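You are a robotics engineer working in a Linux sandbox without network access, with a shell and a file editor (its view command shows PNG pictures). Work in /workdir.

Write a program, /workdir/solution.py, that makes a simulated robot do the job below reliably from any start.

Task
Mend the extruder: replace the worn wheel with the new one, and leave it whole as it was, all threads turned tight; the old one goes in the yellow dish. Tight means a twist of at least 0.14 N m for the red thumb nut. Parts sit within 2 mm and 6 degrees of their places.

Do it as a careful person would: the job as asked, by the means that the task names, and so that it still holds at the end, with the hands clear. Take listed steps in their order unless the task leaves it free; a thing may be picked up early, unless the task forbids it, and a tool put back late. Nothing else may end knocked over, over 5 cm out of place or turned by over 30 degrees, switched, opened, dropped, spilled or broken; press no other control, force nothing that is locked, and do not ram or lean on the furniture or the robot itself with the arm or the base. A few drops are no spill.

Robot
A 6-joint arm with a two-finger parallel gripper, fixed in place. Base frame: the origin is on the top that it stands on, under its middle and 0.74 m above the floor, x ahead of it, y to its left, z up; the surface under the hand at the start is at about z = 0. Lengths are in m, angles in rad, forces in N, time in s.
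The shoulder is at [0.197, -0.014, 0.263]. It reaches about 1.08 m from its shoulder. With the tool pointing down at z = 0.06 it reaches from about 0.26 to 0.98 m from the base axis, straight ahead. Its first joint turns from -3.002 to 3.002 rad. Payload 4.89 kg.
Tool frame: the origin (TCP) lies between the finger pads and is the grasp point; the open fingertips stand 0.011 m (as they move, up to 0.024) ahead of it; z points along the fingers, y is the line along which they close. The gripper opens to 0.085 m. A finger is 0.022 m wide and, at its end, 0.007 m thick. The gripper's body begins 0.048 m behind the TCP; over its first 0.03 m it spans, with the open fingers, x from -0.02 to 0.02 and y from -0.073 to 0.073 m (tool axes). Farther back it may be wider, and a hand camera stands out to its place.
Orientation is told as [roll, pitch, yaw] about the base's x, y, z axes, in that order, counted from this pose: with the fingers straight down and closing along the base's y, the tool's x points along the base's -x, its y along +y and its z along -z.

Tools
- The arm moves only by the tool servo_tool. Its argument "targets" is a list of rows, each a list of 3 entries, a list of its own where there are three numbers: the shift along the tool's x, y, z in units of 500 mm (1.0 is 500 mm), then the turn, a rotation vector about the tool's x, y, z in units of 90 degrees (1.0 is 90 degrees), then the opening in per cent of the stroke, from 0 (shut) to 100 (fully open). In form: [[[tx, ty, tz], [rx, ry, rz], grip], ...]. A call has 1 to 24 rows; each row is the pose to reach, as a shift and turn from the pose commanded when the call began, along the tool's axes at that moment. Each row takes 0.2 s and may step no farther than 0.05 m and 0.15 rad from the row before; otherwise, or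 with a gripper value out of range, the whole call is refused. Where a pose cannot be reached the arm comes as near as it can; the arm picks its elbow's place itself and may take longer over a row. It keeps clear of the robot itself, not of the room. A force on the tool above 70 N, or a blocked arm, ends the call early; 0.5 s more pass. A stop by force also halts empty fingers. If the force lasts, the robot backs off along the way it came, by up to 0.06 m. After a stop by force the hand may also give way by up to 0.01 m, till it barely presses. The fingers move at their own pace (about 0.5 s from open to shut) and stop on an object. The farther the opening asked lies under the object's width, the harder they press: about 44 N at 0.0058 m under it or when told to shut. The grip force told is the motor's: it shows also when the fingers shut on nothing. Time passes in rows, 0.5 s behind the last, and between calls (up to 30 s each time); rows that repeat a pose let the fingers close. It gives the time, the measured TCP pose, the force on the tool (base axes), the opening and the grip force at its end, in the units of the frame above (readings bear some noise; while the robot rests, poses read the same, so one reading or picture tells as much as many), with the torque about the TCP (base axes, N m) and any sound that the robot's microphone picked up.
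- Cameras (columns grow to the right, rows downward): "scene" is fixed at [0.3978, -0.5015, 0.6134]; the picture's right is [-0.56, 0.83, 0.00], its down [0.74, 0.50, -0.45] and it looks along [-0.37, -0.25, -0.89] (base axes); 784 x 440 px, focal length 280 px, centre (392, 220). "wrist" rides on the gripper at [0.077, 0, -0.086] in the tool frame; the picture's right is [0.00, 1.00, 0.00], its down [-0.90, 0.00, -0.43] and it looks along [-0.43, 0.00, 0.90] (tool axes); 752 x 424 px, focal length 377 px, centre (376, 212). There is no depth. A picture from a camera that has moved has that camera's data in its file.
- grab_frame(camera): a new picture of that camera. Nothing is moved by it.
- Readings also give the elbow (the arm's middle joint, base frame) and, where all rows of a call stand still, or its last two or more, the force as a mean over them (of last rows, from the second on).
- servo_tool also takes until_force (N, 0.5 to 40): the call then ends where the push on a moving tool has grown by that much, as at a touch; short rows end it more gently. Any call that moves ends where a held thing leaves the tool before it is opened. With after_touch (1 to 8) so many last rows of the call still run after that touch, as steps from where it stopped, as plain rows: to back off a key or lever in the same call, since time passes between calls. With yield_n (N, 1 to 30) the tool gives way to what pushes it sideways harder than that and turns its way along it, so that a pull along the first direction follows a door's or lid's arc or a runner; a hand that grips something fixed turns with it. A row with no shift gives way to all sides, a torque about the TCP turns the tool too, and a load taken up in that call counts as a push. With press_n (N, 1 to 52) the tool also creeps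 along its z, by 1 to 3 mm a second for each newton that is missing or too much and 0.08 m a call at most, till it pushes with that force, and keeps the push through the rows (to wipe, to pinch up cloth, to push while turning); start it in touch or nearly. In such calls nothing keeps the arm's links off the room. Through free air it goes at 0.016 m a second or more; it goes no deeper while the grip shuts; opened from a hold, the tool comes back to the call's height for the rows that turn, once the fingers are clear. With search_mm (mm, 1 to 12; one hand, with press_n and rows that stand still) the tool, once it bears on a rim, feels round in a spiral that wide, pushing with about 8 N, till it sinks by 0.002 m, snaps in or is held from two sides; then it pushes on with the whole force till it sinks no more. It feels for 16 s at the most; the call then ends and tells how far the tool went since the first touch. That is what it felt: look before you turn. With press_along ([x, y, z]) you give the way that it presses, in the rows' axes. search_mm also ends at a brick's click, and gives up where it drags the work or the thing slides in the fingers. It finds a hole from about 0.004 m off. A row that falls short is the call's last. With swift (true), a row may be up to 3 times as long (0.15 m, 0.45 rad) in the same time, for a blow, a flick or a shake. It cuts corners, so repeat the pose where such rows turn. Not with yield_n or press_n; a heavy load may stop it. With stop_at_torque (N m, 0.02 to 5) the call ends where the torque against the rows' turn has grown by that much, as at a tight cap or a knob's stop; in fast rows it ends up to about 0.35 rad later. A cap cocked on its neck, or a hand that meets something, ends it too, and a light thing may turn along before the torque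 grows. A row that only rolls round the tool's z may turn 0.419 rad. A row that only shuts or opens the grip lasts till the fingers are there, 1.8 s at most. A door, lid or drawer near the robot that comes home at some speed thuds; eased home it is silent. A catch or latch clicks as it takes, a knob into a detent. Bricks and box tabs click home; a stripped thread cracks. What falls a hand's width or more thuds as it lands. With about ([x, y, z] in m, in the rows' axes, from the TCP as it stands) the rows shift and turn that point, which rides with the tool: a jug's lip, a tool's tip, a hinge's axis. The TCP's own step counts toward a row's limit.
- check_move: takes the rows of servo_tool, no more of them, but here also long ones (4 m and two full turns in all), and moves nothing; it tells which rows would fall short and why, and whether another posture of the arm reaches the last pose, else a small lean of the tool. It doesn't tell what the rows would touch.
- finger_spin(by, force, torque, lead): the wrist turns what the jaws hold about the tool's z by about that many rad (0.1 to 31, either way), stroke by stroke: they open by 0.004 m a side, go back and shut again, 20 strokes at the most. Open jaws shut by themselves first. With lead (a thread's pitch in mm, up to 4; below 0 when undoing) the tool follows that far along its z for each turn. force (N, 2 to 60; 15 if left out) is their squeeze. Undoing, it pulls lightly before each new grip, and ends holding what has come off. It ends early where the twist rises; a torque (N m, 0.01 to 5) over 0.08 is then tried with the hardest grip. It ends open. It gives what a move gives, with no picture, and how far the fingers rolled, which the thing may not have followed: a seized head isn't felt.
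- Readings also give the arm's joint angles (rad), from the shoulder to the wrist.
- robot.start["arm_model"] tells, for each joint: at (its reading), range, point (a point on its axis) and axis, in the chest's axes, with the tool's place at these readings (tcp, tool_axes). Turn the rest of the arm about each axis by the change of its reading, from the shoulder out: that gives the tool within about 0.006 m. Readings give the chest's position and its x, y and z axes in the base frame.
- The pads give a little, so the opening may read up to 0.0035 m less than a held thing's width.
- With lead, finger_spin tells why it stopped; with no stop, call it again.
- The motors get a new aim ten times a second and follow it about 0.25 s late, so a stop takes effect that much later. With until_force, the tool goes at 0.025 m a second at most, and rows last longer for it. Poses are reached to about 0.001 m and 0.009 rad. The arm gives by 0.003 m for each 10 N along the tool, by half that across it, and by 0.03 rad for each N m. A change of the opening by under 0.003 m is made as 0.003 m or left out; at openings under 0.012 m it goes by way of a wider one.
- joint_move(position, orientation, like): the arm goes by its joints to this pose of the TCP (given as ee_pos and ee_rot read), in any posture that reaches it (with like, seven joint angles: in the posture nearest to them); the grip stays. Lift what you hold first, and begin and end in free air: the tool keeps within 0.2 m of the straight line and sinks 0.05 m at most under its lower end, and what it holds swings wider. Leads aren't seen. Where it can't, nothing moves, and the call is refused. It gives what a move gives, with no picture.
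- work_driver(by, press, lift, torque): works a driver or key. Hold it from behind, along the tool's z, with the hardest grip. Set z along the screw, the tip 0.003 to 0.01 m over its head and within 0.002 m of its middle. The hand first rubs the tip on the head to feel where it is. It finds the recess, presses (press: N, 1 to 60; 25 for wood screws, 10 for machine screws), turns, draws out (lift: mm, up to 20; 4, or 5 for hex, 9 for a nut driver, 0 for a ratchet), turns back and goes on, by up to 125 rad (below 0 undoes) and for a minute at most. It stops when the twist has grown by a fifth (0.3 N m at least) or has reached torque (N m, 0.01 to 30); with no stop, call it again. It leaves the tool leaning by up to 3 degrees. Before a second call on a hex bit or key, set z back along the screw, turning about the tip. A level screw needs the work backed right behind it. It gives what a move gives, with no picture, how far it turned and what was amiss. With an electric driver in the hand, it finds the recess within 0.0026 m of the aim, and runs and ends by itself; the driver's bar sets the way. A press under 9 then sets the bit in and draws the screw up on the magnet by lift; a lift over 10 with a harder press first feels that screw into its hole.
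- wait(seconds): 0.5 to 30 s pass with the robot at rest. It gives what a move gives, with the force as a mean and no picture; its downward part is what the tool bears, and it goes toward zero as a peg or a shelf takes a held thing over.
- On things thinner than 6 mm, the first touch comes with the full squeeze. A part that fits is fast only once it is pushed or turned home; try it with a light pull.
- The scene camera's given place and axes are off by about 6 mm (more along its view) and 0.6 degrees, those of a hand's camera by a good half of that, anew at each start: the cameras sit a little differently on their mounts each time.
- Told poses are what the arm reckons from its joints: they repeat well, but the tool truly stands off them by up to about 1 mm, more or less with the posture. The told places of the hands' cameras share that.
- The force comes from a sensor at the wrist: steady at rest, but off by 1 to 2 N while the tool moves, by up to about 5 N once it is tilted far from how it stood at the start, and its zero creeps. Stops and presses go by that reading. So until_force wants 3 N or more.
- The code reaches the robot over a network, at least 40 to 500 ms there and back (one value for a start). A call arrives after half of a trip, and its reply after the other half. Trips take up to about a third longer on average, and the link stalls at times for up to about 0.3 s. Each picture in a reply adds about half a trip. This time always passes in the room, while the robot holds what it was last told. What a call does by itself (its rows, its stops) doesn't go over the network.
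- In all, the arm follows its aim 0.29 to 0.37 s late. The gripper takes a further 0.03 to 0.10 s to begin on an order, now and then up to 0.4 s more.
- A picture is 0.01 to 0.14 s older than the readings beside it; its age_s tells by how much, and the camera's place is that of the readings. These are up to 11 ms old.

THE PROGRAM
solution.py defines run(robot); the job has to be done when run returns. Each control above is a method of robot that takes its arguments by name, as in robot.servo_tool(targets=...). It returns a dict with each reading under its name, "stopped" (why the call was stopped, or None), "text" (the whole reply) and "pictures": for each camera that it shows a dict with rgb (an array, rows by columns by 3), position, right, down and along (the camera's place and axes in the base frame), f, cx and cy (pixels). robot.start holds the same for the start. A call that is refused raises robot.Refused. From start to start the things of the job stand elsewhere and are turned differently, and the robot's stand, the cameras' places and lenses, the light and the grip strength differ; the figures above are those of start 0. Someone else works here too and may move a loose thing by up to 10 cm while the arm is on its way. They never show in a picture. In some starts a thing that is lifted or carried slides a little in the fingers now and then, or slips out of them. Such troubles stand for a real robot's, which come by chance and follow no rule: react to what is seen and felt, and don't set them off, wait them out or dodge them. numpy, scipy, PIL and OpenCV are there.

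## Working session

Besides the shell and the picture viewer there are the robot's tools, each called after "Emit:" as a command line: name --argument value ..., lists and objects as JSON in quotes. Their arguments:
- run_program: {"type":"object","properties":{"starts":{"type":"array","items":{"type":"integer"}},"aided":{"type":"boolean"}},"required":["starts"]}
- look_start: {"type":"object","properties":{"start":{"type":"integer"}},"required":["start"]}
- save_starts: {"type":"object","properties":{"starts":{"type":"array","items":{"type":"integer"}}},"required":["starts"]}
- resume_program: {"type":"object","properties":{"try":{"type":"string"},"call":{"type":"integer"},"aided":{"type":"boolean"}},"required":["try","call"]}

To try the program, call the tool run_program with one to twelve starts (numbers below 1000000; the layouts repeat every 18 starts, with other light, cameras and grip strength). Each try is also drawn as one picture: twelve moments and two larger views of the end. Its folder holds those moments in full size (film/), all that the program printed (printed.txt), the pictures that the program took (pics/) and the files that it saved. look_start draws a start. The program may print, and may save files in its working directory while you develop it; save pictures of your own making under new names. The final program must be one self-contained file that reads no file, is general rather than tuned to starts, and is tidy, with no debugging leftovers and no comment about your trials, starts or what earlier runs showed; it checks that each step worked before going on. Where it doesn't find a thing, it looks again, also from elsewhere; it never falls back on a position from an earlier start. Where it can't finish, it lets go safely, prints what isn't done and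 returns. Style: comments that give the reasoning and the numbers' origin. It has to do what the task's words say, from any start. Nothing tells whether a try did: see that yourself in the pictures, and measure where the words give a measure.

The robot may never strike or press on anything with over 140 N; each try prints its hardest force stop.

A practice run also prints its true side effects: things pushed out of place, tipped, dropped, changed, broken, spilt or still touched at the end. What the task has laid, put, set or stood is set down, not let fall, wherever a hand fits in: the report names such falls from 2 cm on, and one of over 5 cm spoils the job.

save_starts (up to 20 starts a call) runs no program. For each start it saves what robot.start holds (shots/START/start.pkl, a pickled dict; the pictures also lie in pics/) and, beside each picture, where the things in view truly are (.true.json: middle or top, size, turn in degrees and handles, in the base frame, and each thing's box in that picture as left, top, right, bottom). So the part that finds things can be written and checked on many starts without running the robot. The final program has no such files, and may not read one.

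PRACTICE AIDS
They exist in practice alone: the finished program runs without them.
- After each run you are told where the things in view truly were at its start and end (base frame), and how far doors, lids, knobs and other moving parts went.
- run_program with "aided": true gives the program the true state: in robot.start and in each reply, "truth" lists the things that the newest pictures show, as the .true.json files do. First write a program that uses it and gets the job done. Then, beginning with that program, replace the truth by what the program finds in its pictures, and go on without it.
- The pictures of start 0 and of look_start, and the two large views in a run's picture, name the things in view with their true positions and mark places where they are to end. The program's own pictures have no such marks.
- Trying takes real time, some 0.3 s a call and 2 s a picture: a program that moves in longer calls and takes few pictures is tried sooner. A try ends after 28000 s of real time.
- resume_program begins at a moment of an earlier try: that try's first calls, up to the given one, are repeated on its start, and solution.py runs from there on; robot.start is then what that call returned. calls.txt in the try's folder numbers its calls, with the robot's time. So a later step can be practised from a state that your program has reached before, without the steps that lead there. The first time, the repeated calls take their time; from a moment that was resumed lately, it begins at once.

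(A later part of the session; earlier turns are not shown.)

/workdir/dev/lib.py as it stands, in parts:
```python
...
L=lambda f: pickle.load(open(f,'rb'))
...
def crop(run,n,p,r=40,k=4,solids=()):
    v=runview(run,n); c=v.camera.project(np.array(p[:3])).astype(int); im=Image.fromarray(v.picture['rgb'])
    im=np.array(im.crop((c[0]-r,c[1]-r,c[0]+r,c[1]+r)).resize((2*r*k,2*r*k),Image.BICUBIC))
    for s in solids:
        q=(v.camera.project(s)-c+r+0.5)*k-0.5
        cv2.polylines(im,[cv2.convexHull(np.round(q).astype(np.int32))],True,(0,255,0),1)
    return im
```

```bash
cd /workdir && sed -n 1,380p src/p4_job.py
```

```text
# ---------------------------------------------------------------- the job

class Eyes:
    """Where things are: the hand camera, its calibration, and what it has last seen."""

    def __init__(self, robot):
        self.robot, self.arm = robot, Arm(robot)
        self.mount, self.cast = np.zeros(6), 1.0                    # the hand camera's errors
        self.extruder = np.array([0, 0, PLATE_THICKNESS, 0, 0.0])   # its pose, refreshed at every step
        self.bench, self.open_table = None, None
        self.fitted = {FAR_NUT, NEAR_NUT, COVER, WORN_WHEEL}        # the parts that are on the extruder
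        self.last_seen = {}                                         # the loose ones, as last seen or left

    def level(self, height):
        return self.extruder[2] + height

    def at(self, x, z=0.0):
        return posed([x, 0.0, z], self.extruder)

    def home(self, part):
        """The pose of a part on its seat."""
        return np.r_[self.at(part.x, part.seat + part.height / 2), self.extruder[3], 0.0]

    def yaws(self, place, *turns):
        return [yaw for yaw in self.extruder[3] + np.array(turns) if self.arm.can_face(place, yaw)]

    def travel(self, place, yaw, pitch=0.0, opening=None, rest=0):
        """Up, across above the extruder's height, and down. The fingers open or shut only while they are above it."""
        self.arm.rise(self.level(CARRY))
        over = np.r_[place[:2], max(self.level(CARRY), place[2])]
        self.arm.move(over, yaw, pitch, opening, rest=rest)
        if over[2] > place[2]:
            self.arm.move(place, yaw, pitch)

    def look(self):
        picture = self.robot.grab_frame(camera='wrist')['pictures']['wrist']
        fingers = [box(*ends) @ self.arm.attitude.T + self.arm.position for ends in finger_boxes(self.arm.opening)]
        return View(picture, self.mount, self.cast, fingers)

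    def corrected(self, views):
        return [View(view.picture, self.mount, self.cast, view.fingers) for view in views]

    def look_from(self, place, height, yaw):
        """Empty fingers open wide, out of the picture's middle."""
        opening = None if self.arm.squeezing else 0.085
        self.travel([place[0], place[1], self.level(height)], yaw, opening=opening, rest=2)
        return self.look()

    def overview(self):
        """A view of the plate; a part in the hand is not lifted higher for it."""
        height = CARRY if self.arm.squeezing else WIDE
        return [self.look_from(self.extruder, height, self.yaws(self.extruder, QUARTER, -QUARTER)[0])]

    def wide_views(self, x=0.0):
        return [self.look_from(self.at(x), WIDE, yaw) for yaw in self.yaws(self.at(x), -QUARTER, QUARTER)]

    # -------- finding the extruder and calibrating the camera on it

    def places_to_search(self):
        """The dish lies by the extruder and shows best from afar; then red pairs, then all the reach ahead."""
        arm = self.arm
        pictures = [self.robot.grab_frame(camera='scene')['pictures']['scene'], *self.robot.start['pictures'].values()]
        views = [self.look()] + [View(picture) for picture in pictures]
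        places = [place for sizes in ((0.08, 0.102), (0.06, 0.12)) for view in views
                  for place in view.blobs('yellow', 0.025, *sizes)]
        places += [pose[:3] for view in views for pose in nut_pairs(view)] + [arm.position]
        angles = sorted(np.arange(-2, 2.1, 0.8), key=lambda angle: abs(angle - arm.bearing(arm.position)))
        places += [arm.axis + 0.55 * turn(angle)[:, 0] for angle in angles]
        tried = []
        for place in places:
            reachable = 0.2 < arm.distance(place) < 0.95 and abs(arm.bearing(place)) < 2.4
            if reachable and all(apart(place, other) > 0.12 for other in tried):
                tried.append(place)
                yield arm.axis + np.clip(arm.distance(place), 0.42, 0.75) * turn(arm.bearing(place))[:, 0]

    def fit_mount(self, views, reaches):
        """Fit the extruder's pose and the camera's mount together, and return how well its worst part matches.

        Views from opposite sides tell the two apart. The mount is held stiffly to the 3 to 5 mm and
        0.006 rad that it may be off, since the points of one edge err together.
        """
        def scene(values):
            return [(view, camera, posed(solid, values), colour) for view in views
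                    for camera in [Camera(view.picture, values[5:])] for solid, colour in ASSEMBLED]

        spread = [0.005, 0.005, 0, 0.05, 0] + [0.003, 0.003, 0.005] + [0.006] * 3
        values, matches = fit(scene, np.r_[self.extruder, self.mount], spread, reaches, stiffness=2)
        match = min(mean_match(column) for column in matches.reshape(len(views), -1).T)
        if match > 0.45:
            self.extruder, self.mount = values[:5], values[5:]
        return match

    def find_extruder(self):
        """The leaflet shows the extruder life-size, but only the real one fits from opposite sides."""
        self.arm.rise(SEARCH)
        for place in self.places_to_search():
            found = []
            for side in (0, QUARTER, -QUARTER):
                self.arm.sweep([place[0], place[1], SEARCH], self.arm.bearing(place) + side)
                view = self.look()
                found += [fit_solids([view], ASSEMBLED, pose, [0.005, 0.005, 0, 0.1, 0], (4, 2.5))
                          for pose in nut_pairs(view)]
            tried = []
            for pose, match in sorted(found, key=lambda item: -item[1]):
                if match < 0.35 or not 0.28 < self.arm.distance(pose) < 0.9 or any(apart(pose, p) < 0.03 for p in tried):
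                    continue
                tried.append(pose)
                self.extruder, views = pose, []
                # Not all from over its middle, where its turn and the camera's would look alike.
                for x, side in ((0.10, -QUARTER), (0.05, 0), (0, QUARTER)):
                    for yaw in self.yaws(self.at(x), side):
                        self.arm.sweep(self.at(x, WIDE), yaw)
                        views.append(self.look())
                self.cast = self.cast * Bench(pose, 1).cast(views)
                views = self.corrected(views)
                if self.fit_mount(views, (14, 7, 4, 2.5)) > 0.45:
                    return views
        raise Setback('the extruder was not found')

    def survey(self):
        """A touch on the cover gives the true height; close views then fix the camera to a few tenths of a mm."""
        wide = self.find_extruder()
        expected = self.level(NUT_SEAT) + fingertip(0)
        self.travel(self.at(0, CARRY), self.yaws(self.extruder, QUARTER, -QUARTER)[0], opening=0.0)
        if self.arm.lower(expected + 0.012, 4, step=0.004) or not self.arm.lower(expected - 0.015, 4, step=0.001):
            raise Setback('the cover is not where it was seen')
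        self.extruder[2] += self.arm.position[2] - expected
        close = [self.look_from(self.extruder, CARRY + 0.005, yaw)
                 for yaw in self.yaws(self.extruder, QUARTER, 0, -QUARTER)]
        if self.fit_mount(close + wide, (12, 6, 3, 2.5)) <= 0.45:
            raise Setback('the extruder does not look as it should')
        close, wide = self.corrected(close), self.corrected(wide)
        cap = box((-0.003,) * 3, (0.003,) * 3)
        blue = {end: sum(view.share('blue', posed(cap + FITTING * [end, side, 1], self.extruder))
                         for view in close + wide for side in (-1, 1)) for end in (-1, 1)}
        self.bench = Bench(self.extruder, max(blue, key=blue.get))
        self.open_table = self.bench.open_table(wide)
        for part in (NEW_WHEEL, DISH):
            for pose in self.spot(part, wide, 0.45)[:1]:
                self.last_seen[part] = pose

    # -------- the extruder's state

    def inspect(self):
        """Look at the extruder from its end and its side, and find its pose anew: it has 1 mm of play in its nest."""
        yaws = sorted(self.yaws(self.extruder, 0, QUARTER, -QUARTER)[:2], key=lambda yaw: abs(wrap(yaw - self.arm.yaw)))
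        views = [self.look_from(self.extruder, CARRY + 0.005, yaw) for yaw in yaws]
        pose, match = max((fit_solids(views, [solid], self.extruder, [0.002, 0.002, 0, 0.02, 0])
                           for solid in (on_extruder(COVER), (DECK, 'orange'))), key=lambda item: item[1])
        if match > 0.55:
            self.extruder = pose
        return views

    def on_pin(self, part, views):
        """The part's pose if it is over its pins, be it on its seat or held up above it; else None."""
        # Brass mirrors the deck, so of the new wheel only the top face counts.
        solid = part.solid[part.solid[:, 2] > 0] if part is NEW_WHEEL else part.solid
        home, free = self.home(part), 0.03 * (not part.round)
        highest = part.pin_top - part.seat
        best, best_match = None, 0.5
        for lift, pitch in itertools.product(np.arange(0, highest, 0.004), (0,) if part.round else (0, -0.12, 0.12)):
            pose, match = fit_solids(views, [(solid, part.colour)], home + [0, 0, lift, 0, pitch],
                                     [0.001, 0.001, 0.002, free, free], (5, 3, 2.5))
            if (match > best_match and apart(pose, home) < 0.003 and -0.002 < pose[2] - home[2] < highest + 0.001
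                    and coloured_as(part, pose, views)):
                best, best_match = pose, match
            if best_match > 0.75:
                break
        (self.fitted.discard if best is None else self.fitted.add)(part)
        return best

    def seated(self, part, pose):
        """The task allows 2 mm; 0.03 rad lifts the cover's end by about as much."""
        return pose is not None and pose[2] - self.home(part)[2] < 0.002 and abs(pose[4]) < 0.03

    def mouth_of_thread(self, nut, views):
        """Where a loose nut rests on its stud. The cover has play on the studs, so the stud itself is sought."""
        stud, match = fit_solids(views, [(cylinder(STUD_RADIUS, NUT_SEAT, STUD_TOP), 'steel')],
                                 np.r_[self.at(nut.x), 0, 0], [0.001, 0.001, 0, 0, 0], (4, 2.5))
        place = stud if match > 0.5 else self.at(nut.x)
        return np.r_[place[:2], self.level(THREAD_START + nut.height / 2), self.extruder[3], 0.0]

    # -------- loose parts

    def spot(self, part, views, least):
        """Poses at which the part matches at least so well, the likeliest first."""
        bench, before = self.bench, self.last_seen.get(part)
        # The extruder's own dark foot and motor are ruled out, as far as the part could not lie there.
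        taken = bench.under(self.extruder, *((0.10, 0.046) if part.round else (0.15, 0.12)))
        guesses = bench.likely_poses(part, views, 0.0, self.open_table & ~taken, 5)
        if part.round and (part in NUTS) == (COVER in self.fitted):
            guesses += bench.likely_poses(part, views, part.seat, bench.under(self.extruder, 0.105, 0.052), 2)
        twins = [self.home(nut) if nut in self.fitted else self.last_seen.get(nut)
                 for nut in NUTS if part in NUTS and nut is not part]
        found = []
        for guess in guesses:
            pose, match = fit_any_way_up(part, views, guess)
            if (match > least and abs(pose[2] - guess[2]) < 0.016 and coloured_as(part, pose, views)
                    and all(twin is None or apart(pose, twin) > 0.012 for twin in twins)):
                if part in NUTS and not pose[4] and upside_down(pose, guess[2], before):
                    pose = turned_over(pose)
                if before is not None:
                    match -= apart(pose, before)
                    if not part.round:
                        # Both ends look alike; the one nearest to the last known keeps the cover as it was.
                        pose[3] = before[3] + wrap(2 * (pose[3] - before[3])) / 2
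                found.append((match, pose))
        return [pose for _, pose in sorted(found, key=lambda item: -item[0])]

    def look_closely(self, place):
        """Two views at right angles, with the camera neither behind the extruder nor out by the leaflet."""
        def drawback(yaw):
            line = np.array(place[:3]) - np.outer([0, 0.03, 0.06, 0.1], turn(yaw)[:, 0])
            cells = self.bench.cells(line)
            behind = (np.abs(self.bench.X[cells]) < 0.06) & (np.abs(self.bench.Y[cells]) < 0.033)
            return 9 * behind[1:3].any() + 90 * max(self.bench.past_edge[cells][3] - 0.03, 0)

        yaws = sorted(self.yaws(place, 0, QUARTER, -QUARTER, np.pi),
                      key=lambda yaw: drawback(yaw) + abs(wrap(yaw - self.arm.yaw)))
        second = next(yaw for yaw in yaws[1:] if abs(wrap(yaw - yaws[0])) < 2)
        return [self.look_from(place, CLOSE, yaw) for yaw in (yaws[0], second)]

    def places_to_look(self, part):
        """Where the part was last seen, then wherever wide views from several sides suggest."""
        if part in self.last_seen:
            yield self.last_seen[part]
        for x in (0.0, 0.17, -0.08):
            yield from self.spot(part, self.wide_views(x), 0.4)[:2]

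    def find(self, part):
        """A loose thing's pose, and close views of it from right above."""
        for place in self.places_to_look(part):
            for _ in range(2):
                views = self.look_closely(place)
                poses = self.spot(part, views, 0.5 if part is DISH else 0.6)
                if not poses:
                    break
                if apart(poses[0], place) < 0.04:
                    self.last_seen[part] = poses[0]
                    return poses[0], views
                place = poses[0]
        raise Setback(f'the {part.name} was not found')


class Hands(Eyes):
    """Taking, carrying and setting down."""

    def __init__(self, robot):
        super().__init__(robot)
        self.held = None            # the part in the fingers,
        self.in_hand = None         # its pose in the hand's axes,
        self.in_hand_match = 0.0    # and how well the picture matched that pose when it was taken

    @staticmethod
    def grip_offset(part, part_pitch=0.0, pitch=0.0, ahead=0.0):
        """Where a part's middle is to be in the hand's axes: the lowest corner of the pads just clears its support."""
        above_tips = part.half_height(part_pitch) - TIP_GAP - 0.011 * abs(np.sin(pitch))
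        # Pitched pads hold a standing part well only toward that corner.
        ahead += 0.011 * pitch * abs(np.cos(part_pitch))
        return np.array([ahead, 0.0, above_tips]) @ turn(0, pitch) - fingertip(part.width) * UP

    @staticmethod
    def hand_points(part, offset, pitch):
        """The underside of the open hand, from the middle of the part."""
        return underside(finger_boxes(part.width + ROOMY) + BODY_BOXES, pitch) - turn(0, pitch) @ offset

    def heights(self, views, ignore=()):
        return self.bench.heights(views, self.fitted, self.last_seen.get(DISH), ignore)

    def free_spot(self, part, views, pitch=0.0):
        """A pose for the part on bare plate, near by, with room for the hand both level and at that pitch."""
        arm, bench = self.arm, self.bench
        heights = self.heights(views)
        places = bench.points(part.height / 2)[::5, ::5][bench.past_edge[::5, ::5] < -0.015]
        # A pitched hand leans outward or to the right, where its wrist stays off the table and the leaflet.
        yaws = self.extruder[3] + np.array([0, -QUARTER] if pitch else [0, QUARTER, -QUARTER])
        half = np.array([part.length, part.width, part.height - 0.002]) / 2
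        for_part = bench.room(np.where(bench.past_edge > -0.004, 1, heights), underside([(-half, half)]), places, yaws)
        for_hand = np.min([bench.room(heights, self.hand_points(part, self.grip_offset(part, 0, lean), lean), places, yaws)
                           for lean in {0.0, pitch}], axis=0)
        # The shoulder passes close by the leaflet as the arm swings right, so spots to the right cost extra.
        cost = (apart(places.T, self.extruder) + 1.5 * np.maximum(arm.swing(self.extruder) - arm.swing(places.T), 0)
                + 4 * np.maximum(0.028 - for_part, 0) + 6 * np.maximum(0.016 - for_hand, 0)
                + 0.02 * np.arange(len(yaws))[:, None])
        # Nearer than 0.29 m to the first joint the wrist would meet the shoulder, as check_move tells.
        cost[(for_part < 0.006) | (for_hand < 0.005) | ~arm.can_face(places.T, yaws[:, None])
             | (arm.distance(places.T) < 0.30) | (arm.distance(places.T) > 0.9 - 0.24 * np.sin(pitch))] = np.inf
        k, i = np.unravel_index(cost.argmin(), cost.shape)
        if np.isinf(cost[k, i]):
            raise Setback(f'there is no room for the {part.name}')
        return np.r_[places[i], yaws[k], 0.0]

    def best_grip(self, part, pose, views, ahead=0.0, wanted=0.0):
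        """The hand's yaw and pitch for a loose part: in reach, with room around it, and near the wanted pitch."""
        heights = self.heights(views, [posed(part.solid, pose)])
        if part.round and abs(np.sin(pose[4])) < 0.5:
            turns = np.arange(-11, 12) * np.pi / 12
            yaws, costs = self.extruder[3] + turns, 0.0005 * np.abs(turns)
        else:
            yaws, costs = pose[3] + np.array([0, np.pi]), np.array([0, 0.008 * (part not in WHEELS)])
        grips = []
        for pitch in {wanted, 0.6 * wanted, 0.0, 0.2, 0.4} if part.round else {0.0}:
            offset = self.grip_offset(part, pose[4], pitch, ahead)
            gaps = self.bench.room(heights, self.hand_points(part, offset, pitch), pose[None, :3], yaws)[:, 0]
            # 4 mm of room are needed, and more is welcome.
            merits = (np.minimum(gaps, 0.004) + np.minimum(gaps, 0.016) / 4
                      - costs - 0.009 * abs(pitch - wanted) - 0.003 * (pitch > 0))
            grips += [(merit, yaw, pitch, pose[:3] - turn(yaw, pitch) @ offset) for merit, yaw in zip(merits, yaws)]
        for _, yaw, pitch, tcp in sorted(grips, key=lambda grip: -grip[0]):
            if self.arm.can_face(tcp, yaw) and self.arm.reaches(tcp, yaw, pitch):
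                return yaw, pitch
        raise Setback(f'the {part.name} is out of reach')

    def grasp(self, part, pose, yaw, pitch=0.0, ahead=0.0):
        """Come down around a part and shut the fingers on it."""
        tcp = pose[:3] - turn(yaw, pitch) @ self.grip_offset(part, pose[4], pitch, ahead)
        above = tcp + (2 * part.half_height(pose[4]) + 0.012) * UP
        self.travel(above, yaw, pitch, part.width + ROOMY)
        self.arm.settle(above, yaw, pitch)
        if self.arm.lower(tcp[2], 5, step=0.003) and self.arm.position[2] > tcp[2] + 0.003:
            raise Setback(f'something is in the way of the fingers at the {part.name}')
        self.arm.jaws(part.width - SQUEEZE)
        if not self.arm.holds(part):
            raise Setback(f'the fingers missed the {part.name}')

    def take(self, part, pose, yaw, pitch=0.0, ahead=0.0):
        """Grasp a part, and note just how it sits in the fingers."""
        self.grasp(part, pose, yaw, pitch, ahead)
        # A pitch counts the other way when the hand faces a part's other end; a wheel is alike both ways up.
        lean = pose[4] * np.sign(np.cos(yaw - pose[3])) if part not in WHEELS else pose[4]
        lean -= 2 * np.pi * (lean > 1) + pitch
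        self.held, self.in_hand = part, np.r_[((pose[:3] - self.arm.position) @ self.arm.attitude) * [1, 0, 1], 0, lean]
        view = self.look_in_hand()
        seen, self.in_hand_match = self.fit_held(view, self.in_hand, slid=False)
        if self.in_hand_match > 0.45:
            self.in_hand = seen
        # From this near, the place of the bore's dark mouth shows for sure which way up a nut is.
        if part in NUTS and not lean and (view.share('dark', posed(part.mouth(-1), turned_over(seen)))
                                          > view.share('dark', posed(part.mouth(1), seen))):
            self.in_hand = turned_over(seen)
            raise Setback(f'the {part.name} is upside down')

    def look_in_hand(self):
        view = self.look()
        view.camera.refer_to(self.arm.position, self.arm.attitude)
        return view

    def fit_held(self, view, guess, slid):
        """One picture tells depth poorly, so depth and lean stay as known unless the part has slid."""
        return fit_loose(self.held, [view], guess, [0.003, 0.0003, 0.003 * slid, 0, 0.15 * slid], (8, 4, 2.5))

    def follow_slide(self):
        """See whether the held part has slid in the fingers, and if so where to. Returns whether its pose is known."""
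        view = self.look_in_hand()
        pose, match = self.fit_held(view, self.in_hand, slid=False)
        if abs(pose[0] - self.in_hand[0]) < 0.0008 and match > max(self.in_hand_match - 0.25, 0.45):
            return True
        starts = [self.in_hand + [0, 0, dz, 0, lean] for dz in (0, -0.004, 0.004) for lean in (0, -0.3, 0.3)]
        # Of two poses that look alike, the one nearer to the old is the likelier.
        pose, match = max((self.fit_held(view, start, slid=True) for start in starts),
                          key=lambda item: item[1] - 15 * np.linalg.norm((item[0] - self.in_hand)[:3]))
        if match > 0.55:
            self.in_hand, self.in_hand_match = pose, match
        return match > 0.55

    def check_hold(self):
        if not self.arm.holds(self.held):
            raise Setback(f'the {self.held.name} slipped out of the fingers')

    def hand_for(self, pose, most=0.3):
        """The hand's place and pitch that stand the held part at a pose, or as upright as `most` pitch can."""
        pitch = np.clip(-self.in_hand[4], -0.3, most)
        lift = self.held.half_height(pitch + self.in_hand[4]) - self.held.height / 2
        return pose[:3] + lift * UP - turn(pose[3], pitch) @ self.in_hand[:3], pitch

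    def carry(self, pose, clearance, most=0.3):
        """Lift the held part gently over the extruder's height, and bring it above a pose."""
        tcp, pitch = self.hand_for(pose, most)
        self.arm.rise(self.level(CARRY), step=0.012)
```

```bash
cd /workdir && sed -n '381,$p' src/p4_job.py
```

```text
        self.check_hold()
        self.arm.move([tcp[0], tcp[1], self.arm.aim[2]], pose[3], pitch, step=0.025)
        self.check_hold()
        self.arm.move(tcp + clearance * UP, pose[3], pitch, step=0.02)
        self.check_hold()

    def release(self):
        if self.arm.squeezing:
            self.arm.jaws(self.arm.opening + ROOMY)
        self.held = None
        self.arm.rise(self.level(CARRY))

    def put_down(self, pose, most=0.3):
        """Set the held part down by touch, and let go only once it stands."""
        self.carry(pose, 0.030, most)
        self.follow_slide()
        tcp, pitch = self.hand_for(pose, most)
        self.arm.move(tcp + 0.022 * UP, pose[3], pitch)
        self.arm.lower(tcp[2] - 0.014, 4)
        self.check_hold()
        if self.arm.position[2] > tcp[2] + 0.010:
            raise Setback(f'something is in the way under the {self.held.name}')
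        self.last_seen[self.held] = pose + [0, 0, 0, 0, pitch + self.in_hand[4]]
        self.release()

    def empty_hand(self):
        """Set down what the fingers still hold, or note where it has left them."""
        if self.held and self.arm.holds(self.held):
            self.put_down(self.free_spot(self.held, self.overview()))
        elif self.held:
            self.last_seen[self.held] = np.r_[self.arm.position[:2], self.level(0), self.arm.yaw, 0.0]
        self.release()

    def pick_up(self, part, ahead=0.0, upright=True):
        """Find a loose part and take it with a level hand.

        One that has toppled is rolled on by pitching the hand, till it tips upright as it is set down;
        one that only a leaning hand gets at is moved to a free spot first. Turning a nut over takes two rolls.
        """
        for _ in range(5):
            pose, views = self.find(part)
            # The height of what it lies on is known better than pictures tell its own.
            support = self.heights(views, [posed(part.solid, pose)])[self.bench.cells(pose[:3])]
            if abs(pose[2] - self.level(support + part.half_height(pose[4]))) < 0.003:
                pose[2] = self.level(support + part.half_height(pose[4]))
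            toppled = abs(pose[4]) > 1
            yaw, pitch = self.best_grip(part, pose, views, ahead)
            if not (upright and (toppled or pitch)):
                return self.take(part, pose, yaw, pitch, ahead)
            views += self.wide_views()
            yaw, pitch = self.best_grip(part, pose, views, wanted=PITCH_BACK * toppled)
            most = PITCH_FORTH if toppled else pitch
            spot = self.free_spot(part, views, most)
            self.take(part, pose, yaw, pitch)
            self.put_down(spot, most)
        raise Setback(f'the {part.name} does not stay upright')

    def thread_on(self, pose, force):
        """Lower the held part over its pins to a pose, feeling for them if it lands on their tips."""
        part = self.held
        depth = self.level(part.pin_top) - (pose[2] - part.height / 2)
        self.carry(pose, depth + 0.010)
        if not self.follow_slide() or abs(self.in_hand[4]) > 0.12 or np.any(
                np.abs(self.in_hand[:3] - self.grip_offset(part, ahead=self.ahead(part))) > [0.004, 0.002, 0.006]):
            raise Setback(f'the {part.name} has slid too far in the fingers')
        tcp, pitch = self.hand_for(pose)
        self.arm.settle(tcp + (depth + 0.005) * UP, pose[3], pitch)
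        for feel in (False, True):
            if feel:
                self.arm.move(self.arm.aim, rest=2, press_n=force, search_mm=3)
                self.check_hold()
            self.arm.lower(tcp[2] - 0.002, force, step=0.001)
            self.check_hold()
            if self.arm.position[2] - tcp[2] < depth - 0.003:
                return
        raise Setback(f'the {part.name} did not go over its pin')

    def ahead(self, part):
        return self.bench.facing * WHEEL_AHEAD * (part in WHEELS)


class Job(Hands):
    """The steps. Each may be begun again after a setback, since it starts from what it sees."""

    def spin_nut(self, nut, ending, **how):
        """Turn the nut till finger_spin tells that ending. The thread has 6.5 turns, and a call makes 2 or 3."""
        self.held = None
        for _ in range(5):
            stopped = self.arm.spin(force=40, **how)
            if ending in stopped:
                return
            if 'nothing' in stopped:
                break
            if apart(self.at(nut.x), self.arm.position) > 0.0015:
                self.arm.move(np.r_[self.at(nut.x)[:2], self.arm.aim[2]], pitch=0.0)
        raise Setback(f'the {nut.name} does not follow the fingers')

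    def lift_off(self, part, pose):
        """Take a part from its pins into the hand; a nut is unscrewed for that."""
        if part in NUTS:
            self.grasp(part, pose, pose[3])
            self.spin_nut(part, 'come off', by=-31, lead=-THREAD_PITCH)
            self.held, self.in_hand, self.in_hand_match = part, np.r_[self.grip_offset(part), 0, 0], 0.0
        else:
            self.take(part, pose, pose[3], ahead=self.ahead(part))
        self.fitted.discard(part)

    def take_off(self, part):
        spot = self.free_spot(part, self.overview())
        pose = self.on_pin(part, self.inspect())
        if pose is None:
            self.pick_up(part)
            return self.put_down(self.free_spot(part, self.overview()))
        self.lift_off(part, pose)
        self.put_down(spot)

    def worn_wheel_in_dish(self):
        wheel, views = self.find(WORN_WHEEL)
        dish = (self.spot(DISH, views, 0.5) or [None])[0]
        return dish is not None and np.all(np.abs((wheel - dish)[:3] @ turn(dish[3])) < [0.036, 0.029, 0.006])

    def scrap(self):
        dish = self.find(DISH)[0]
        pose = None if COVER in self.fitted else self.on_pin(WORN_WHEEL, self.inspect())
        if pose is None:
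            self.pick_up(WORN_WHEEL, upright=False)
        else:
            self.lift_off(WORN_WHEEL, pose)
        self.put_down(np.r_[dish[:2], self.level(DISH_FLOOR + WORN_WHEEL.height / 2), self.extruder[3], 0.0], most=0)
        if not self.worn_wheel_in_dish():
            raise Setback('the worn wheel is not in the dish')

    def put_on(self, part):
        """Bring a wheel or the cover down on its seat, or screw a nut down till it is tight."""
        views = self.inspect()
        pose = self.on_pin(part, views)
        if pose is None:
            target = self.mouth_of_thread(part, views) if part in NUTS else self.home(part)
            self.pick_up(part, self.ahead(part))
            # A nut only has to be set on; the others are pushed home.
            self.thread_on(target, 6 if part in NUTS else 12)
            self.last_seen[part] = target
            # Spinning needs the hand on the stud's axis; after a slide or a search it takes a new grip.
            if part in NUTS and (apart(self.arm.position, target) > 0.0015 or abs(self.in_hand[4]) > 0.03
                                 or abs(self.in_hand[2] - self.grip_offset(part)[2]) > 0.002):
                self.release()
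                self.grasp(part, target, target[3])
        elif part in NUTS:
            self.grasp(part, pose, pose[3])
        if part in NUTS:
            self.spin_nut(part, 'torque asked', by=31, lead=THREAD_PITCH, torque=TIGHTEN_TO)
        self.release()
        pose = self.on_pin(part, self.inspect())
        if not self.seated(part, pose):
            if pose is not None:
                self.lift_off(part, pose)
            raise Setback(f'the {part.name} is not down on its seat')

    def check_dish(self):
        if not self.worn_wheel_in_dish():
            self.scrap()

    def steps(self):
        return [('find the extruder', self.survey),
                ('take off the far nut', self.take_off, FAR_NUT),
                ('take off the near nut', self.take_off, NEAR_NUT),
                ('take off the cover', self.take_off, COVER),
                ('put the worn wheel in the dish', self.scrap),
                ('fit the new wheel', self.put_on, NEW_WHEEL),
                ('fit the cover', self.put_on, COVER),
                ('screw on the near nut', self.put_on, NEAR_NUT),
                ('screw on the far nut', self.put_on, FAR_NUT),
                ('try the near nut again, now that the cover has settled', self.put_on, NEAR_NUT),
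                ('see that the worn wheel is still in the dish', self.check_dish)]

    def attempt(self, step, *args):
        """Returns whether the step was done."""
        for _ in range(TRIES):
            try:
                self.empty_hand()
                step(*args)
                return True
            except (Setback, self.robot.Refused) as setback:
                print(f'Setback: {setback}.')
        return False

    def stand_clear(self):
        """Rise and swing left, which takes the shoulder away from the leaflet."""
        self.arm.rise(SEARCH)
        angle = self.arm.bearing(self.arm.aim) + 0.4
        place = self.arm.axis + max(self.arm.distance(self.arm.aim), 0.5) * turn(angle)[:, 0]
        self.arm.sweep([place[0], place[1], SEARCH], angle)


def run(robot):
    job = Job(robot)
    to_do = job.steps()
    while to_do and job.attempt(*to_do[0][1:]):
        to_do.pop(0)
    job.attempt(job.stand_clear)
    if to_do:
        print(f'Not done: {"; ".join(step[0] for step in to_do)}.')
    else:
        print('Done: the new wheel is in, the cover is on, both nuts are tight and the worn wheel is in the dish.')
```

```bash
cd /workdir && cat dev/lib.py dev/trouble.py dev/f1.py dev/mkresume.sh dev/tail.py dev/ed.py build.sh dev/lt.sh; ls runs | tail -20; ls runs/026_start50 runs/026_start50/pics | head -120
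```

```text
import sys,pickle,glob,time,json
src=''.join(open(f).read() for f in sorted(glob.glob('/workdir/src/p*.py')))
exec(compile(src,'sol','exec'))
sys.path.insert(0,'/workdir/dev')
from ov import *
np.set_printoptions(suppress=True,linewidth=200)
L=lambda f: pickle.load(open(f,'rb'))
def oldview(f,mount,w=None):
    d=L(f); w=d.get('width',.085) if w is None else w; R=Rotation.from_euler('xyz',d['ee_rot']).as_matrix()
    v=View(d,mount,1.0,[box(*b)@R.T+d['ee_pos'] for b in finger_boxes(w)]); v.d=d; return v
def runview(run,n,mount=None,cast=None):
    S=L(f'/workdir/runs/{run}/state.pk'); st=S[n]
    pic=dict(st['cam']); pic['rgb']=np.array(Image.open(picfile(run,n)).convert('RGB'))
    r=st['reply']; R=Rotation.from_euler('xyz',r['ee_rot']).as_matrix()
    v=View(pic,st['mount'] if mount is None else mount,st.get('cast',1.0) if cast is None else cast,[box(*b)@R.T+r['ee_pos'] for b in finger_boxes(r['gripper_width'])]); v.st=st; v.n=n; v.R=R; v.p=np.array(r['ee_pos']); return v

def picfile(run,n):
    S=L(f'/workdir/runs/{run}/state.pk'); fs=sorted(glob.glob(f'/workdir/runs/{run}/pics/*_wrist.png'),key=lambda f:int(f.split('/')[-1].split('_')[0]))
    return fs[1:][sorted(S).index(n)]

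def crop(run,n,p,r=40,k=4,solids=()):
    v=runview(run,n); c=v.camera.project(np.array(p[:3])).astype(int); im=Image.fromarray(v.picture['rgb'])
    im=np.array(im.crop((c[0]-r,c[1]-r,c[0]+r,c[1]+r)).resize((2*r*k,2*r*k),Image.BICUBIC))
    for s in solids:
        q=(v.camera.project(s)-c+r+0.5)*k-0.5
        cv2.polylines(im,[cv2.convexHull(np.round(q).astype(np.int32))],True,(0,255,0),1)
    return im
def _roll(job, part, p0=-0.45, p1=0.85, yaw=None):
    """take with pitch p0, set down with pitch p1"""
    _log('> TROUBLE roll', part)
    pose, views = job.find(part)
    if yaw is None:
        yaw = job.extruder[3] if abs(np.sin(pose[4])) < 0.5 else pose[3] + np.pi * (np.cos(pose[3] - job.extruder[3]) < 0)
    spot = job.free_spot(part, job.wide_views(), 0.85)
    job.take(part, pose, yaw, p0)
    tcp = spot[:3] + 0.006 * UP - turn(spot[3], p1) @ job.in_hand[:3]
    job.arm.rise(job.level(CARRY)); job.arm.move(np.r_[tcp[:2], job.arm.aim[2]], spot[3], p1)
    job.arm.move(tcp + 0.02 * UP); job.arm.lower(tcp[2] - 0.02, 4)
    job.last_seen[part] = spot; job.release()
def _drop(job, part, x, y, z=CARRY, yaw=0.0, pitch=0.0):
    _log('> TROUBLE drop', part, x, y, z)
    job.pick_up(part)
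    job.travel(posed([x, y, z], job.extruder), job.extruder[3] + yaw, pitch, rest=1)
    job.arm.jaws(0.06); job.empty_hand()
def _repark(job, part):
    job.pick_up(part, job.ahead(part)); job.put_down(job.free_spot(part, job.overview()))
def _test(fn):
    def run(robot):
        try: fn(_restore(_Robot(robot)))
        except Exception: _log(_tb.format_exc()); print(_tb.format_exc()[-700:])
    return run
@_test
def run(job):
    _roll(job, FAR_NUT, yaw=job.extruder[3] - QUARTER); _roll(job, FAR_NUT); job.last_seen[FAR_NUT][4] = 1
    print('nut upside down', job.attempt(_repark, job, FAR_NUT))
    for part, x, y, yaw, pitch in ((NEW_WHEEL, 0.0, 0.0, 0, 0.2), (NEAR_NUT, 0.02, 0.01, 1.57, 0), (NEW_WHEEL, -0.09, -0.06, -1.57, 0.3), (FAR_NUT, 0.09, 0.03, 0, 0.3), (COVER, 0.03, 0.01, 0.4, 0)):
        _drop(job, part, x, y, CARRY, yaw, pitch)
        print('drop', part.name, job.attempt(_repark, job, part))
    job.overview()
TRIES = 3
#!/bin/bash
# mkresume.sh RUN CALL START TESTFILE
cd /workdir
python3 - $3 > /tmp/head.py <<'P'
import pickle,sys,json,numpy as np
s=pickle.load(open(f'/workdir/shots/{sys.argv[1]}/start.pkl','rb'))
print('_MODEL =',repr({k:np.array(v).tolist() for k,v in s['arm_model'].items()}))
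P
python3 dev/resume.py $1 $2 >> /tmp/head.py
cat dev/trouble.py $4 >> /tmp/head.py
./build.sh /tmp/head.py


# ======== development logging
import pickle as _pk, traceback as _tb, functools as _ft
_LOG = open('log.txt', 'w'); _N = [0]; _DEPTH = [0]; _STATE = {}; _LEAF = [(9, 9)]
def _f(x):
    if isinstance(x, np.ndarray): return '[' + ' '.join('%.4f' % v for v in x.ravel()[:11]) + ']'
    if isinstance(x, (float, np.floating)): return '%.4f' % x
    if isinstance(x, (tuple, list)): return '(' + ', '.join(_f(v) for v in x[:6]) + ')'
    if isinstance(x, Part): return x.name
    if isinstance(x, View): return 'V%d' % getattr(x, 'n', -1)
    if callable(x): return getattr(x, '__name__', '?')
    return str(x)
def _log(*a): _LOG.write(' ' * _DEPTH[0] + ' '.join(map(_f, a)) + '\n'); _LOG.flush()
class _Robot:
    def __init__(s, r): s.r, s.start, s.Refused = r, r.start, r.Refused
    def __getattr__(s, name):
        def call(**kw):
            _N[0] += 1
            r = getattr(s.r, name)(**kw)
            if name == 'grab_frame':
                T = r.get('truth')
                for t in T or ():
                    if 'leaflet' in t['name'] and apart(t['centre'], _LEAF[0]) > 0.002: _LEAF[0] = t['centre']; _log('LEAFLET', t['centre'])
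                _log('#%d look' % _N[0], '' if not T else '; '.join('%s %s y%s t%s' % (t['name'][-7:], t.get('centre'), t['yaw'], t.get('tilt')) for t in T if t['name'] in ('red thumb nut', 'extruder cover', 'worn wheel', 'new wheel', 'yellow dish')))
            elif name == 'check_move':
                _log('#%d check' % _N[0], r['text'][:70])
            else:
                extra = [l for l in r['text'].split('\n') if not l.startswith(('t:', 'ee_', 'wrist_f', 'mean f', 'torque:', 'gripper_w', 'finger_f', 'joint', 'elbow', 'chest', 'stopped', 'strokes'))]
                _log('#%d' % _N[0], name[:5], {k: v for k, v in kw.items() if k != 'targets'} or '', 't', r['t'], r['ee_pos'], r['ee_rot'], 'F', r['wrist_force'], 'T', r['torque'], 'w', r['gripper_width'], ' | '.join(extra)[:160], '' if not r.get('stopped') else 'STOP ' + ('touch' if 'changed by as much' in r['stopped'] else r['stopped'][:90]))
            return r
        return call
def _wrap(cls, name):
    fn = getattr(cls, name)
    @_ft.wraps(fn)
    def w(self, *a, **k):
        _log('>', name, *[x for x in a if not (isinstance(x, np.ndarray) and x.ndim > 1)]); _DEPTH[0] += 1
        try: r = fn(self, *a, **k)
        except Exception as e: _DEPTH[0] -= 1; _log('<!', name, repr(e)); raise
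        _DEPTH[0] -= 1
        if r is not None or name in ('on_pin', 'spot'): _log('<', name, r)
        if name in ('inspect', 'survey', 'fit_mount'): _log('  extruder', self.extruder, *([self.mount, self.cast, self.bench and self.bench.facing] if name != 'inspect' else []))
        if name in ('take', 'follow_slide'): _log('  in_hand', self.in_hand, self.in_hand_match)
        return r
    setattr(cls, name, w)
for _n in 'survey find_extruder fit_mount inspect on_pin mouth_of_thread spot find free_spot best_grip grasp take follow_slide pick_up put_down thread_on lift_off take_off scrap worn_wheel_in_dish put_on check_dish stand_clear'.split():
    _wrap(Job, _n)
_fa = fit_any_way_up
def fit_any_way_up(part, views, guess):
    r = _fa(part, views, guess); _log('  fit', part.colour, r[0], 'm', r[1]); return r
_eh = Job.empty_hand
def _eh2(self):
    if self.held: _log('> empty_hand', self.held)
    return _eh(self)
Job.empty_hand = _eh2
_fs = fit_solids
def fit_solids(views, solids, pose, *a, **k):
    r = _fs(views, solids, pose, *a, **k); _log('  fit', solids[-1][1], r[0], 'm', r[1]); return r
_look = Eyes.look
def _look2(self):
    v = _look(self); v.n = _N[0]
    _STATE[_N[0]] = dict(cam={k: x for k, x in v.picture.items() if k != 'rgb'}, reply={k: self.arm.reply[k] for k in ('ee_pos', 'ee_rot', 'gripper_width')}, mount=self.mount, cast=self.cast, extruder=self.extruder.copy(), facing=self.bench and self.bench.facing, fitted=[p.name for p in self.fitted], last_seen={_f(k): x for k, x in self.last_seen.items()})
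    _pk.dump(_STATE, open('state.pk', 'wb'))
    return v
Eyes.look = _look2
_run = run
def run(robot):
    try: _run(_Robot(robot))
    except Exception: _log(_tb.format_exc()); print(_tb.format_exc()[-700:])
def edit(path,*pairs):
    s=open(path).read()
    for a,b in zip(pairs[::2],pairs[1::2]):
        assert s.count(a)==1,(s.count(a),a); s=s.replace(a,b)
    open(path,'w').write(s)
P1,P2,P3,P4=('/workdir/src/'+n for n in('p1_model.py','p2_vision.py','p3_arm.py','p4_job.py'))
#!/bin/bash
cd /workdir; cat src/p*.py > solution.py
if [ "$1" != final ]; then cat dev/tail.py >> solution.py; [ -n "$1" ] && cat "$1" >> solution.py; fi
python3 -m py_compile solution.py && wc -l solution.py
#!/bin/bash
# lt.sh RUN FROM TO PATTERN [WIDTH]: compact log; truth only for things matching PATTERN
sed -n "$2,$3p" /workdir/runs/$1/log.txt | python3 -c "
import sys,re
last=None
for l in sys.stdin:
    l=l.rstrip()
    if ' look' in l and '#' in l:
        h,_,t=l.partition(' look')
        t='; '.join(x.strip() for x in t.split('; ') if re.search(r'$4',x))
        if t==last: continue
        last=t; l=h+' look '+t
    elif re.search(r'servo  t .* w [0-9.]* *$',l) and not '$6': continue
    elif re.search(r'fit .* m 0\.[0-4]',l) or re.search(r'> (spot|best_grip|take |find|free_spot|on_pin|follow_slide|inspect|mouth)|< (find|inspect)|every row is',l): continue
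    l=re.sub(r' T \([^)]*\)','',l).replace(' 0.0000]',']').replace('thumb ','')
    l=re.sub(r'(\.\d*?[1-9]|\.\d)0+([,) \]])',r'\1\2',l); l=re.sub(r' +',' ',l)
    print(l[:${5:-200}])
"
020_start15
020_start9
021_start9
022_start9
023_start9
024_start9
025_start9
026_start3
026_start36
026_start38
026_start40
026_start41
026_start42
026_start43
026_start44
026_start46
026_start47
026_start49
026_start50
cal0.pk
runs/026_start50:
calls.txt
film
film.png
log.txt
pics
printed.txt
solution.py
state.pk

runs/026_start50/pics:
000_scene.json
000_scene.png
000_wrist.json
000_wrist.png
002_scene.json
002_scene.png
003_wrist.json
003_wrist.png
006_wrist.json
006_wrist.png
009_wrist.json
009_wrist.png
013_wrist.json
013_wrist.png
016_wrist.json
016_wrist.png
019_wrist.json
019_wrist.png
021_wrist.json
021_wrist.png
029_wrist.json
029_wrist.png
032_wrist.json
032_wrist.png
034_wrist.json
034_wrist.png
038_wrist.json
038_wrist.png
040_wrist.json
040_wrist.png
043_wrist.json
043_wrist.png
061_wrist.json
061_wrist.png
069_wrist.json
069_wrist.png
071_wrist.json
071_wrist.png
074_wrist.json
074_wrist.png
092_wrist.json
092_wrist.png
098_wrist.json
098_wrist.png
100_wrist.json
100_wrist.png
102_wrist.json
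102_wrist.png
109_wrist.json
109_wrist.png
113_wrist.json
113_wrist.png
119_wrist.json
119_wrist.png
121_wrist.json
121_wrist.png
123_wrist.json
123_wrist.png
126_wrist.json
126_wrist.png
135_wrist.json
135_wrist.png
139_wrist.json
139_wrist.png
145_wrist.json
145_wrist.png
148_wrist.json
148_wrist.png
150_wrist.json
150_wrist.png
152_wrist.json
152_wrist.png
154_wrist.json
154_wrist.png
156_wrist.json
156_wrist.png
163_wrist.json
163_wrist.png
168_wrist.json
168_wrist.png
178_wrist.json
178_wrist.png
180_wrist.json
180_wrist.png
182_wrist.json
182_wrist.png
184_wrist.json
184_wrist.png
186_wrist.json
186_wrist.png
189_wrist.json
189_wrist.png
196_wrist.json
196_wrist.png
200_wrist.json
200_wrist.png
202_wrist.json
202_wrist.png
204_wrist.json
204_wrist.png
207_wrist.json
207_wrist.png
210_wrist.json
210_wrist.png
213_wrist.json
213_wrist.png
215_wrist.json
215_wrist.png
217_wrist.json
```

```bash
cd /workdir && cat dev/ov.py; grep -n "Setback\|<!" runs/026_start50/log.txt | head -20; python3 - <<'P'
exec(open('/workdir/dev/lib.py').read())
S=L('/workdir/runs/026_start50/state.pk')
print(sorted(S))
ims=[crop('026_start50',n,[0.574,0.163,0.058],r=130,k=2) for n in (178,180,182,185,187,190)]
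Image.fromarray(np.vstack([np.hstack(ims[:3]),np.hstack(ims[3:])])).save('/workdir/dev/lean50.png')
print(S[180]['extruder'],S[180]['facing'],S[180]['fitted'],S[180]['last_seen'])
P
```

```text
import numpy as np, cv2
from PIL import Image
def overlay(view, items, trace, crop=None, k=4, reach=2.5, gamma=0.6):
    rgb=(np.asarray(view.picture['rgb'])/255.)**gamma
    im=cv2.resize((rgb*255).astype(np.uint8),None,fx=k,fy=k,interpolation=cv2.INTER_CUBIC); allp=[]
    for cam,solid,kind in items:
        p=cam.project(solid); allp.append(p)
        cv2.polylines(im,[cv2.convexHull(np.round((p+.5)*k-.5).astype(np.int32))],True,(0,255,0),1)
        if kind:
            b,n,e,s=trace(view,cam,solid,kind,reach)
            for q,w in zip(e,s): cv2.circle(im,tuple(np.round((q+.5)*k-.5).astype(int)),2,(255,255,0) if w>.5 else (0,120,255),-1)
    if crop is None:
        p=np.vstack(allp); crop=np.r_[p.min(0)-15,p.max(0)+15].clip(0).astype(int)
    return im[crop[1]*k:crop[3]*k,crop[0]*k:crop[2]*k]
def sheet(ims,cols,out):
    w=max(i.shape[1] for i in ims);h=max(i.shape[0] for i in ims)
    W=Image.new('RGB',(w*cols,h*((len(ims)+cols-1)//cols)))
    for j,im in enumerate(ims): W.paste(Image.fromarray(im),((j%cols)*w,(j//cols)*h))
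    W.save(out)
382: <! thread_on Setback('a part slipped out of the fingers')
383:<! put_on Setback('a part slipped out of the fingers')
511:  <! find Setback('the cover was not found')
512: <! pick_up Setback('the cover was not found')
513:<! put_on Setback('the cover was not found')
644:  <! find Setback('the cover was not found')
645: <! pick_up Setback('the cover was not found')
646:<! put_on Setback('the cover was not found')
774:  <! find Setback('the cover was not found')
775: <! pick_up Setback('the cover was not found')
776:<! put_on Setback('the cover was not found')
905:  <! find Setback('the cover was not found')
906: <! pick_up Setback('the cover was not found')
907:<! put_on Setback('the cover was not found')
1036:  <! find Setback('the cover was not found')
1037: <! pick_up Setback('the cover was not found')
1038:<! put_on Setback('the cover was not found')
1167:  <! find Setback('the cover was not found')
1168: <! pick_up Setback('the cover was not found')
1169:<! put_on Setback('the cover was not found')
[3, 6, 8, 11, 14, 16, 18, 24, 26, 28, 31, 33, 35, 49, 56, 58, 60, 75, 81, 83, 85, 91, 95, 101, 103, 105, 107, 116, 120, 126, 128, 130, 132, 134, 136, 143, 147, 157, 159, 161, 163, 165, 167, 174, 178, 180, 182, 185, 187, 190, 192, 194, 196, 198, 201, 204, 206, 208, 210, 212, 215, 218, 220, 222, 224, 226, 229, 232, 234, 237, 239, 242, 245, 248, 250, 253, 255, 258, 261, 264, 266, 268, 270, 272, 274, 277, 279, 281, 283, 285, 288, 291, 293, 296, 298, 301, 304, 307, 309, 311, 313, 315, 318, 321, 323, 325, 327, 329, 332, 335, 337, 340, 342, 345, 348, 351, 353, 355, 357, 359, 362, 365, 367, 370, 372, 375, 378, 381, 383, 385, 387, 389, 392, 395, 397, 399, 401, 403, 406, 409, 411, 414, 416, 419, 422, 425, 427, 429, 431, 433, 436, 439, 441, 443, 445, 447, 449, 452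, 454, 456, 458, 460, 463, 466, 468, 471, 473, 476, 479, 482]
[0.52418217 0.16892012 0.0095     0.78340259 0.        ] 1 ['new wheel'] {'new wheel': array([0.52371432, 0.16844575, 0.073     , 0.78298951, 0.        ]), 'dish': array([0.61267048, 0.29341965, 0.01965068, 0.78095986, 0.        ]), 'far thumb nut': array([ 0.64436255,  0.20424413,  0.016     , -0.7903256 ,  0.        ]), 'near thumb nut': array([0.39663429, 0.15596673, 0.016     , 0.7797261 , 0.        ]), 'cover': array([0.5243  , 0.1686  , 0.0095  , 0.786996, 0.      ]), 'worn wheel': array([0.6127363 , 0.29275376, 0.02146373, 0.78047073, 0.        ])}
```

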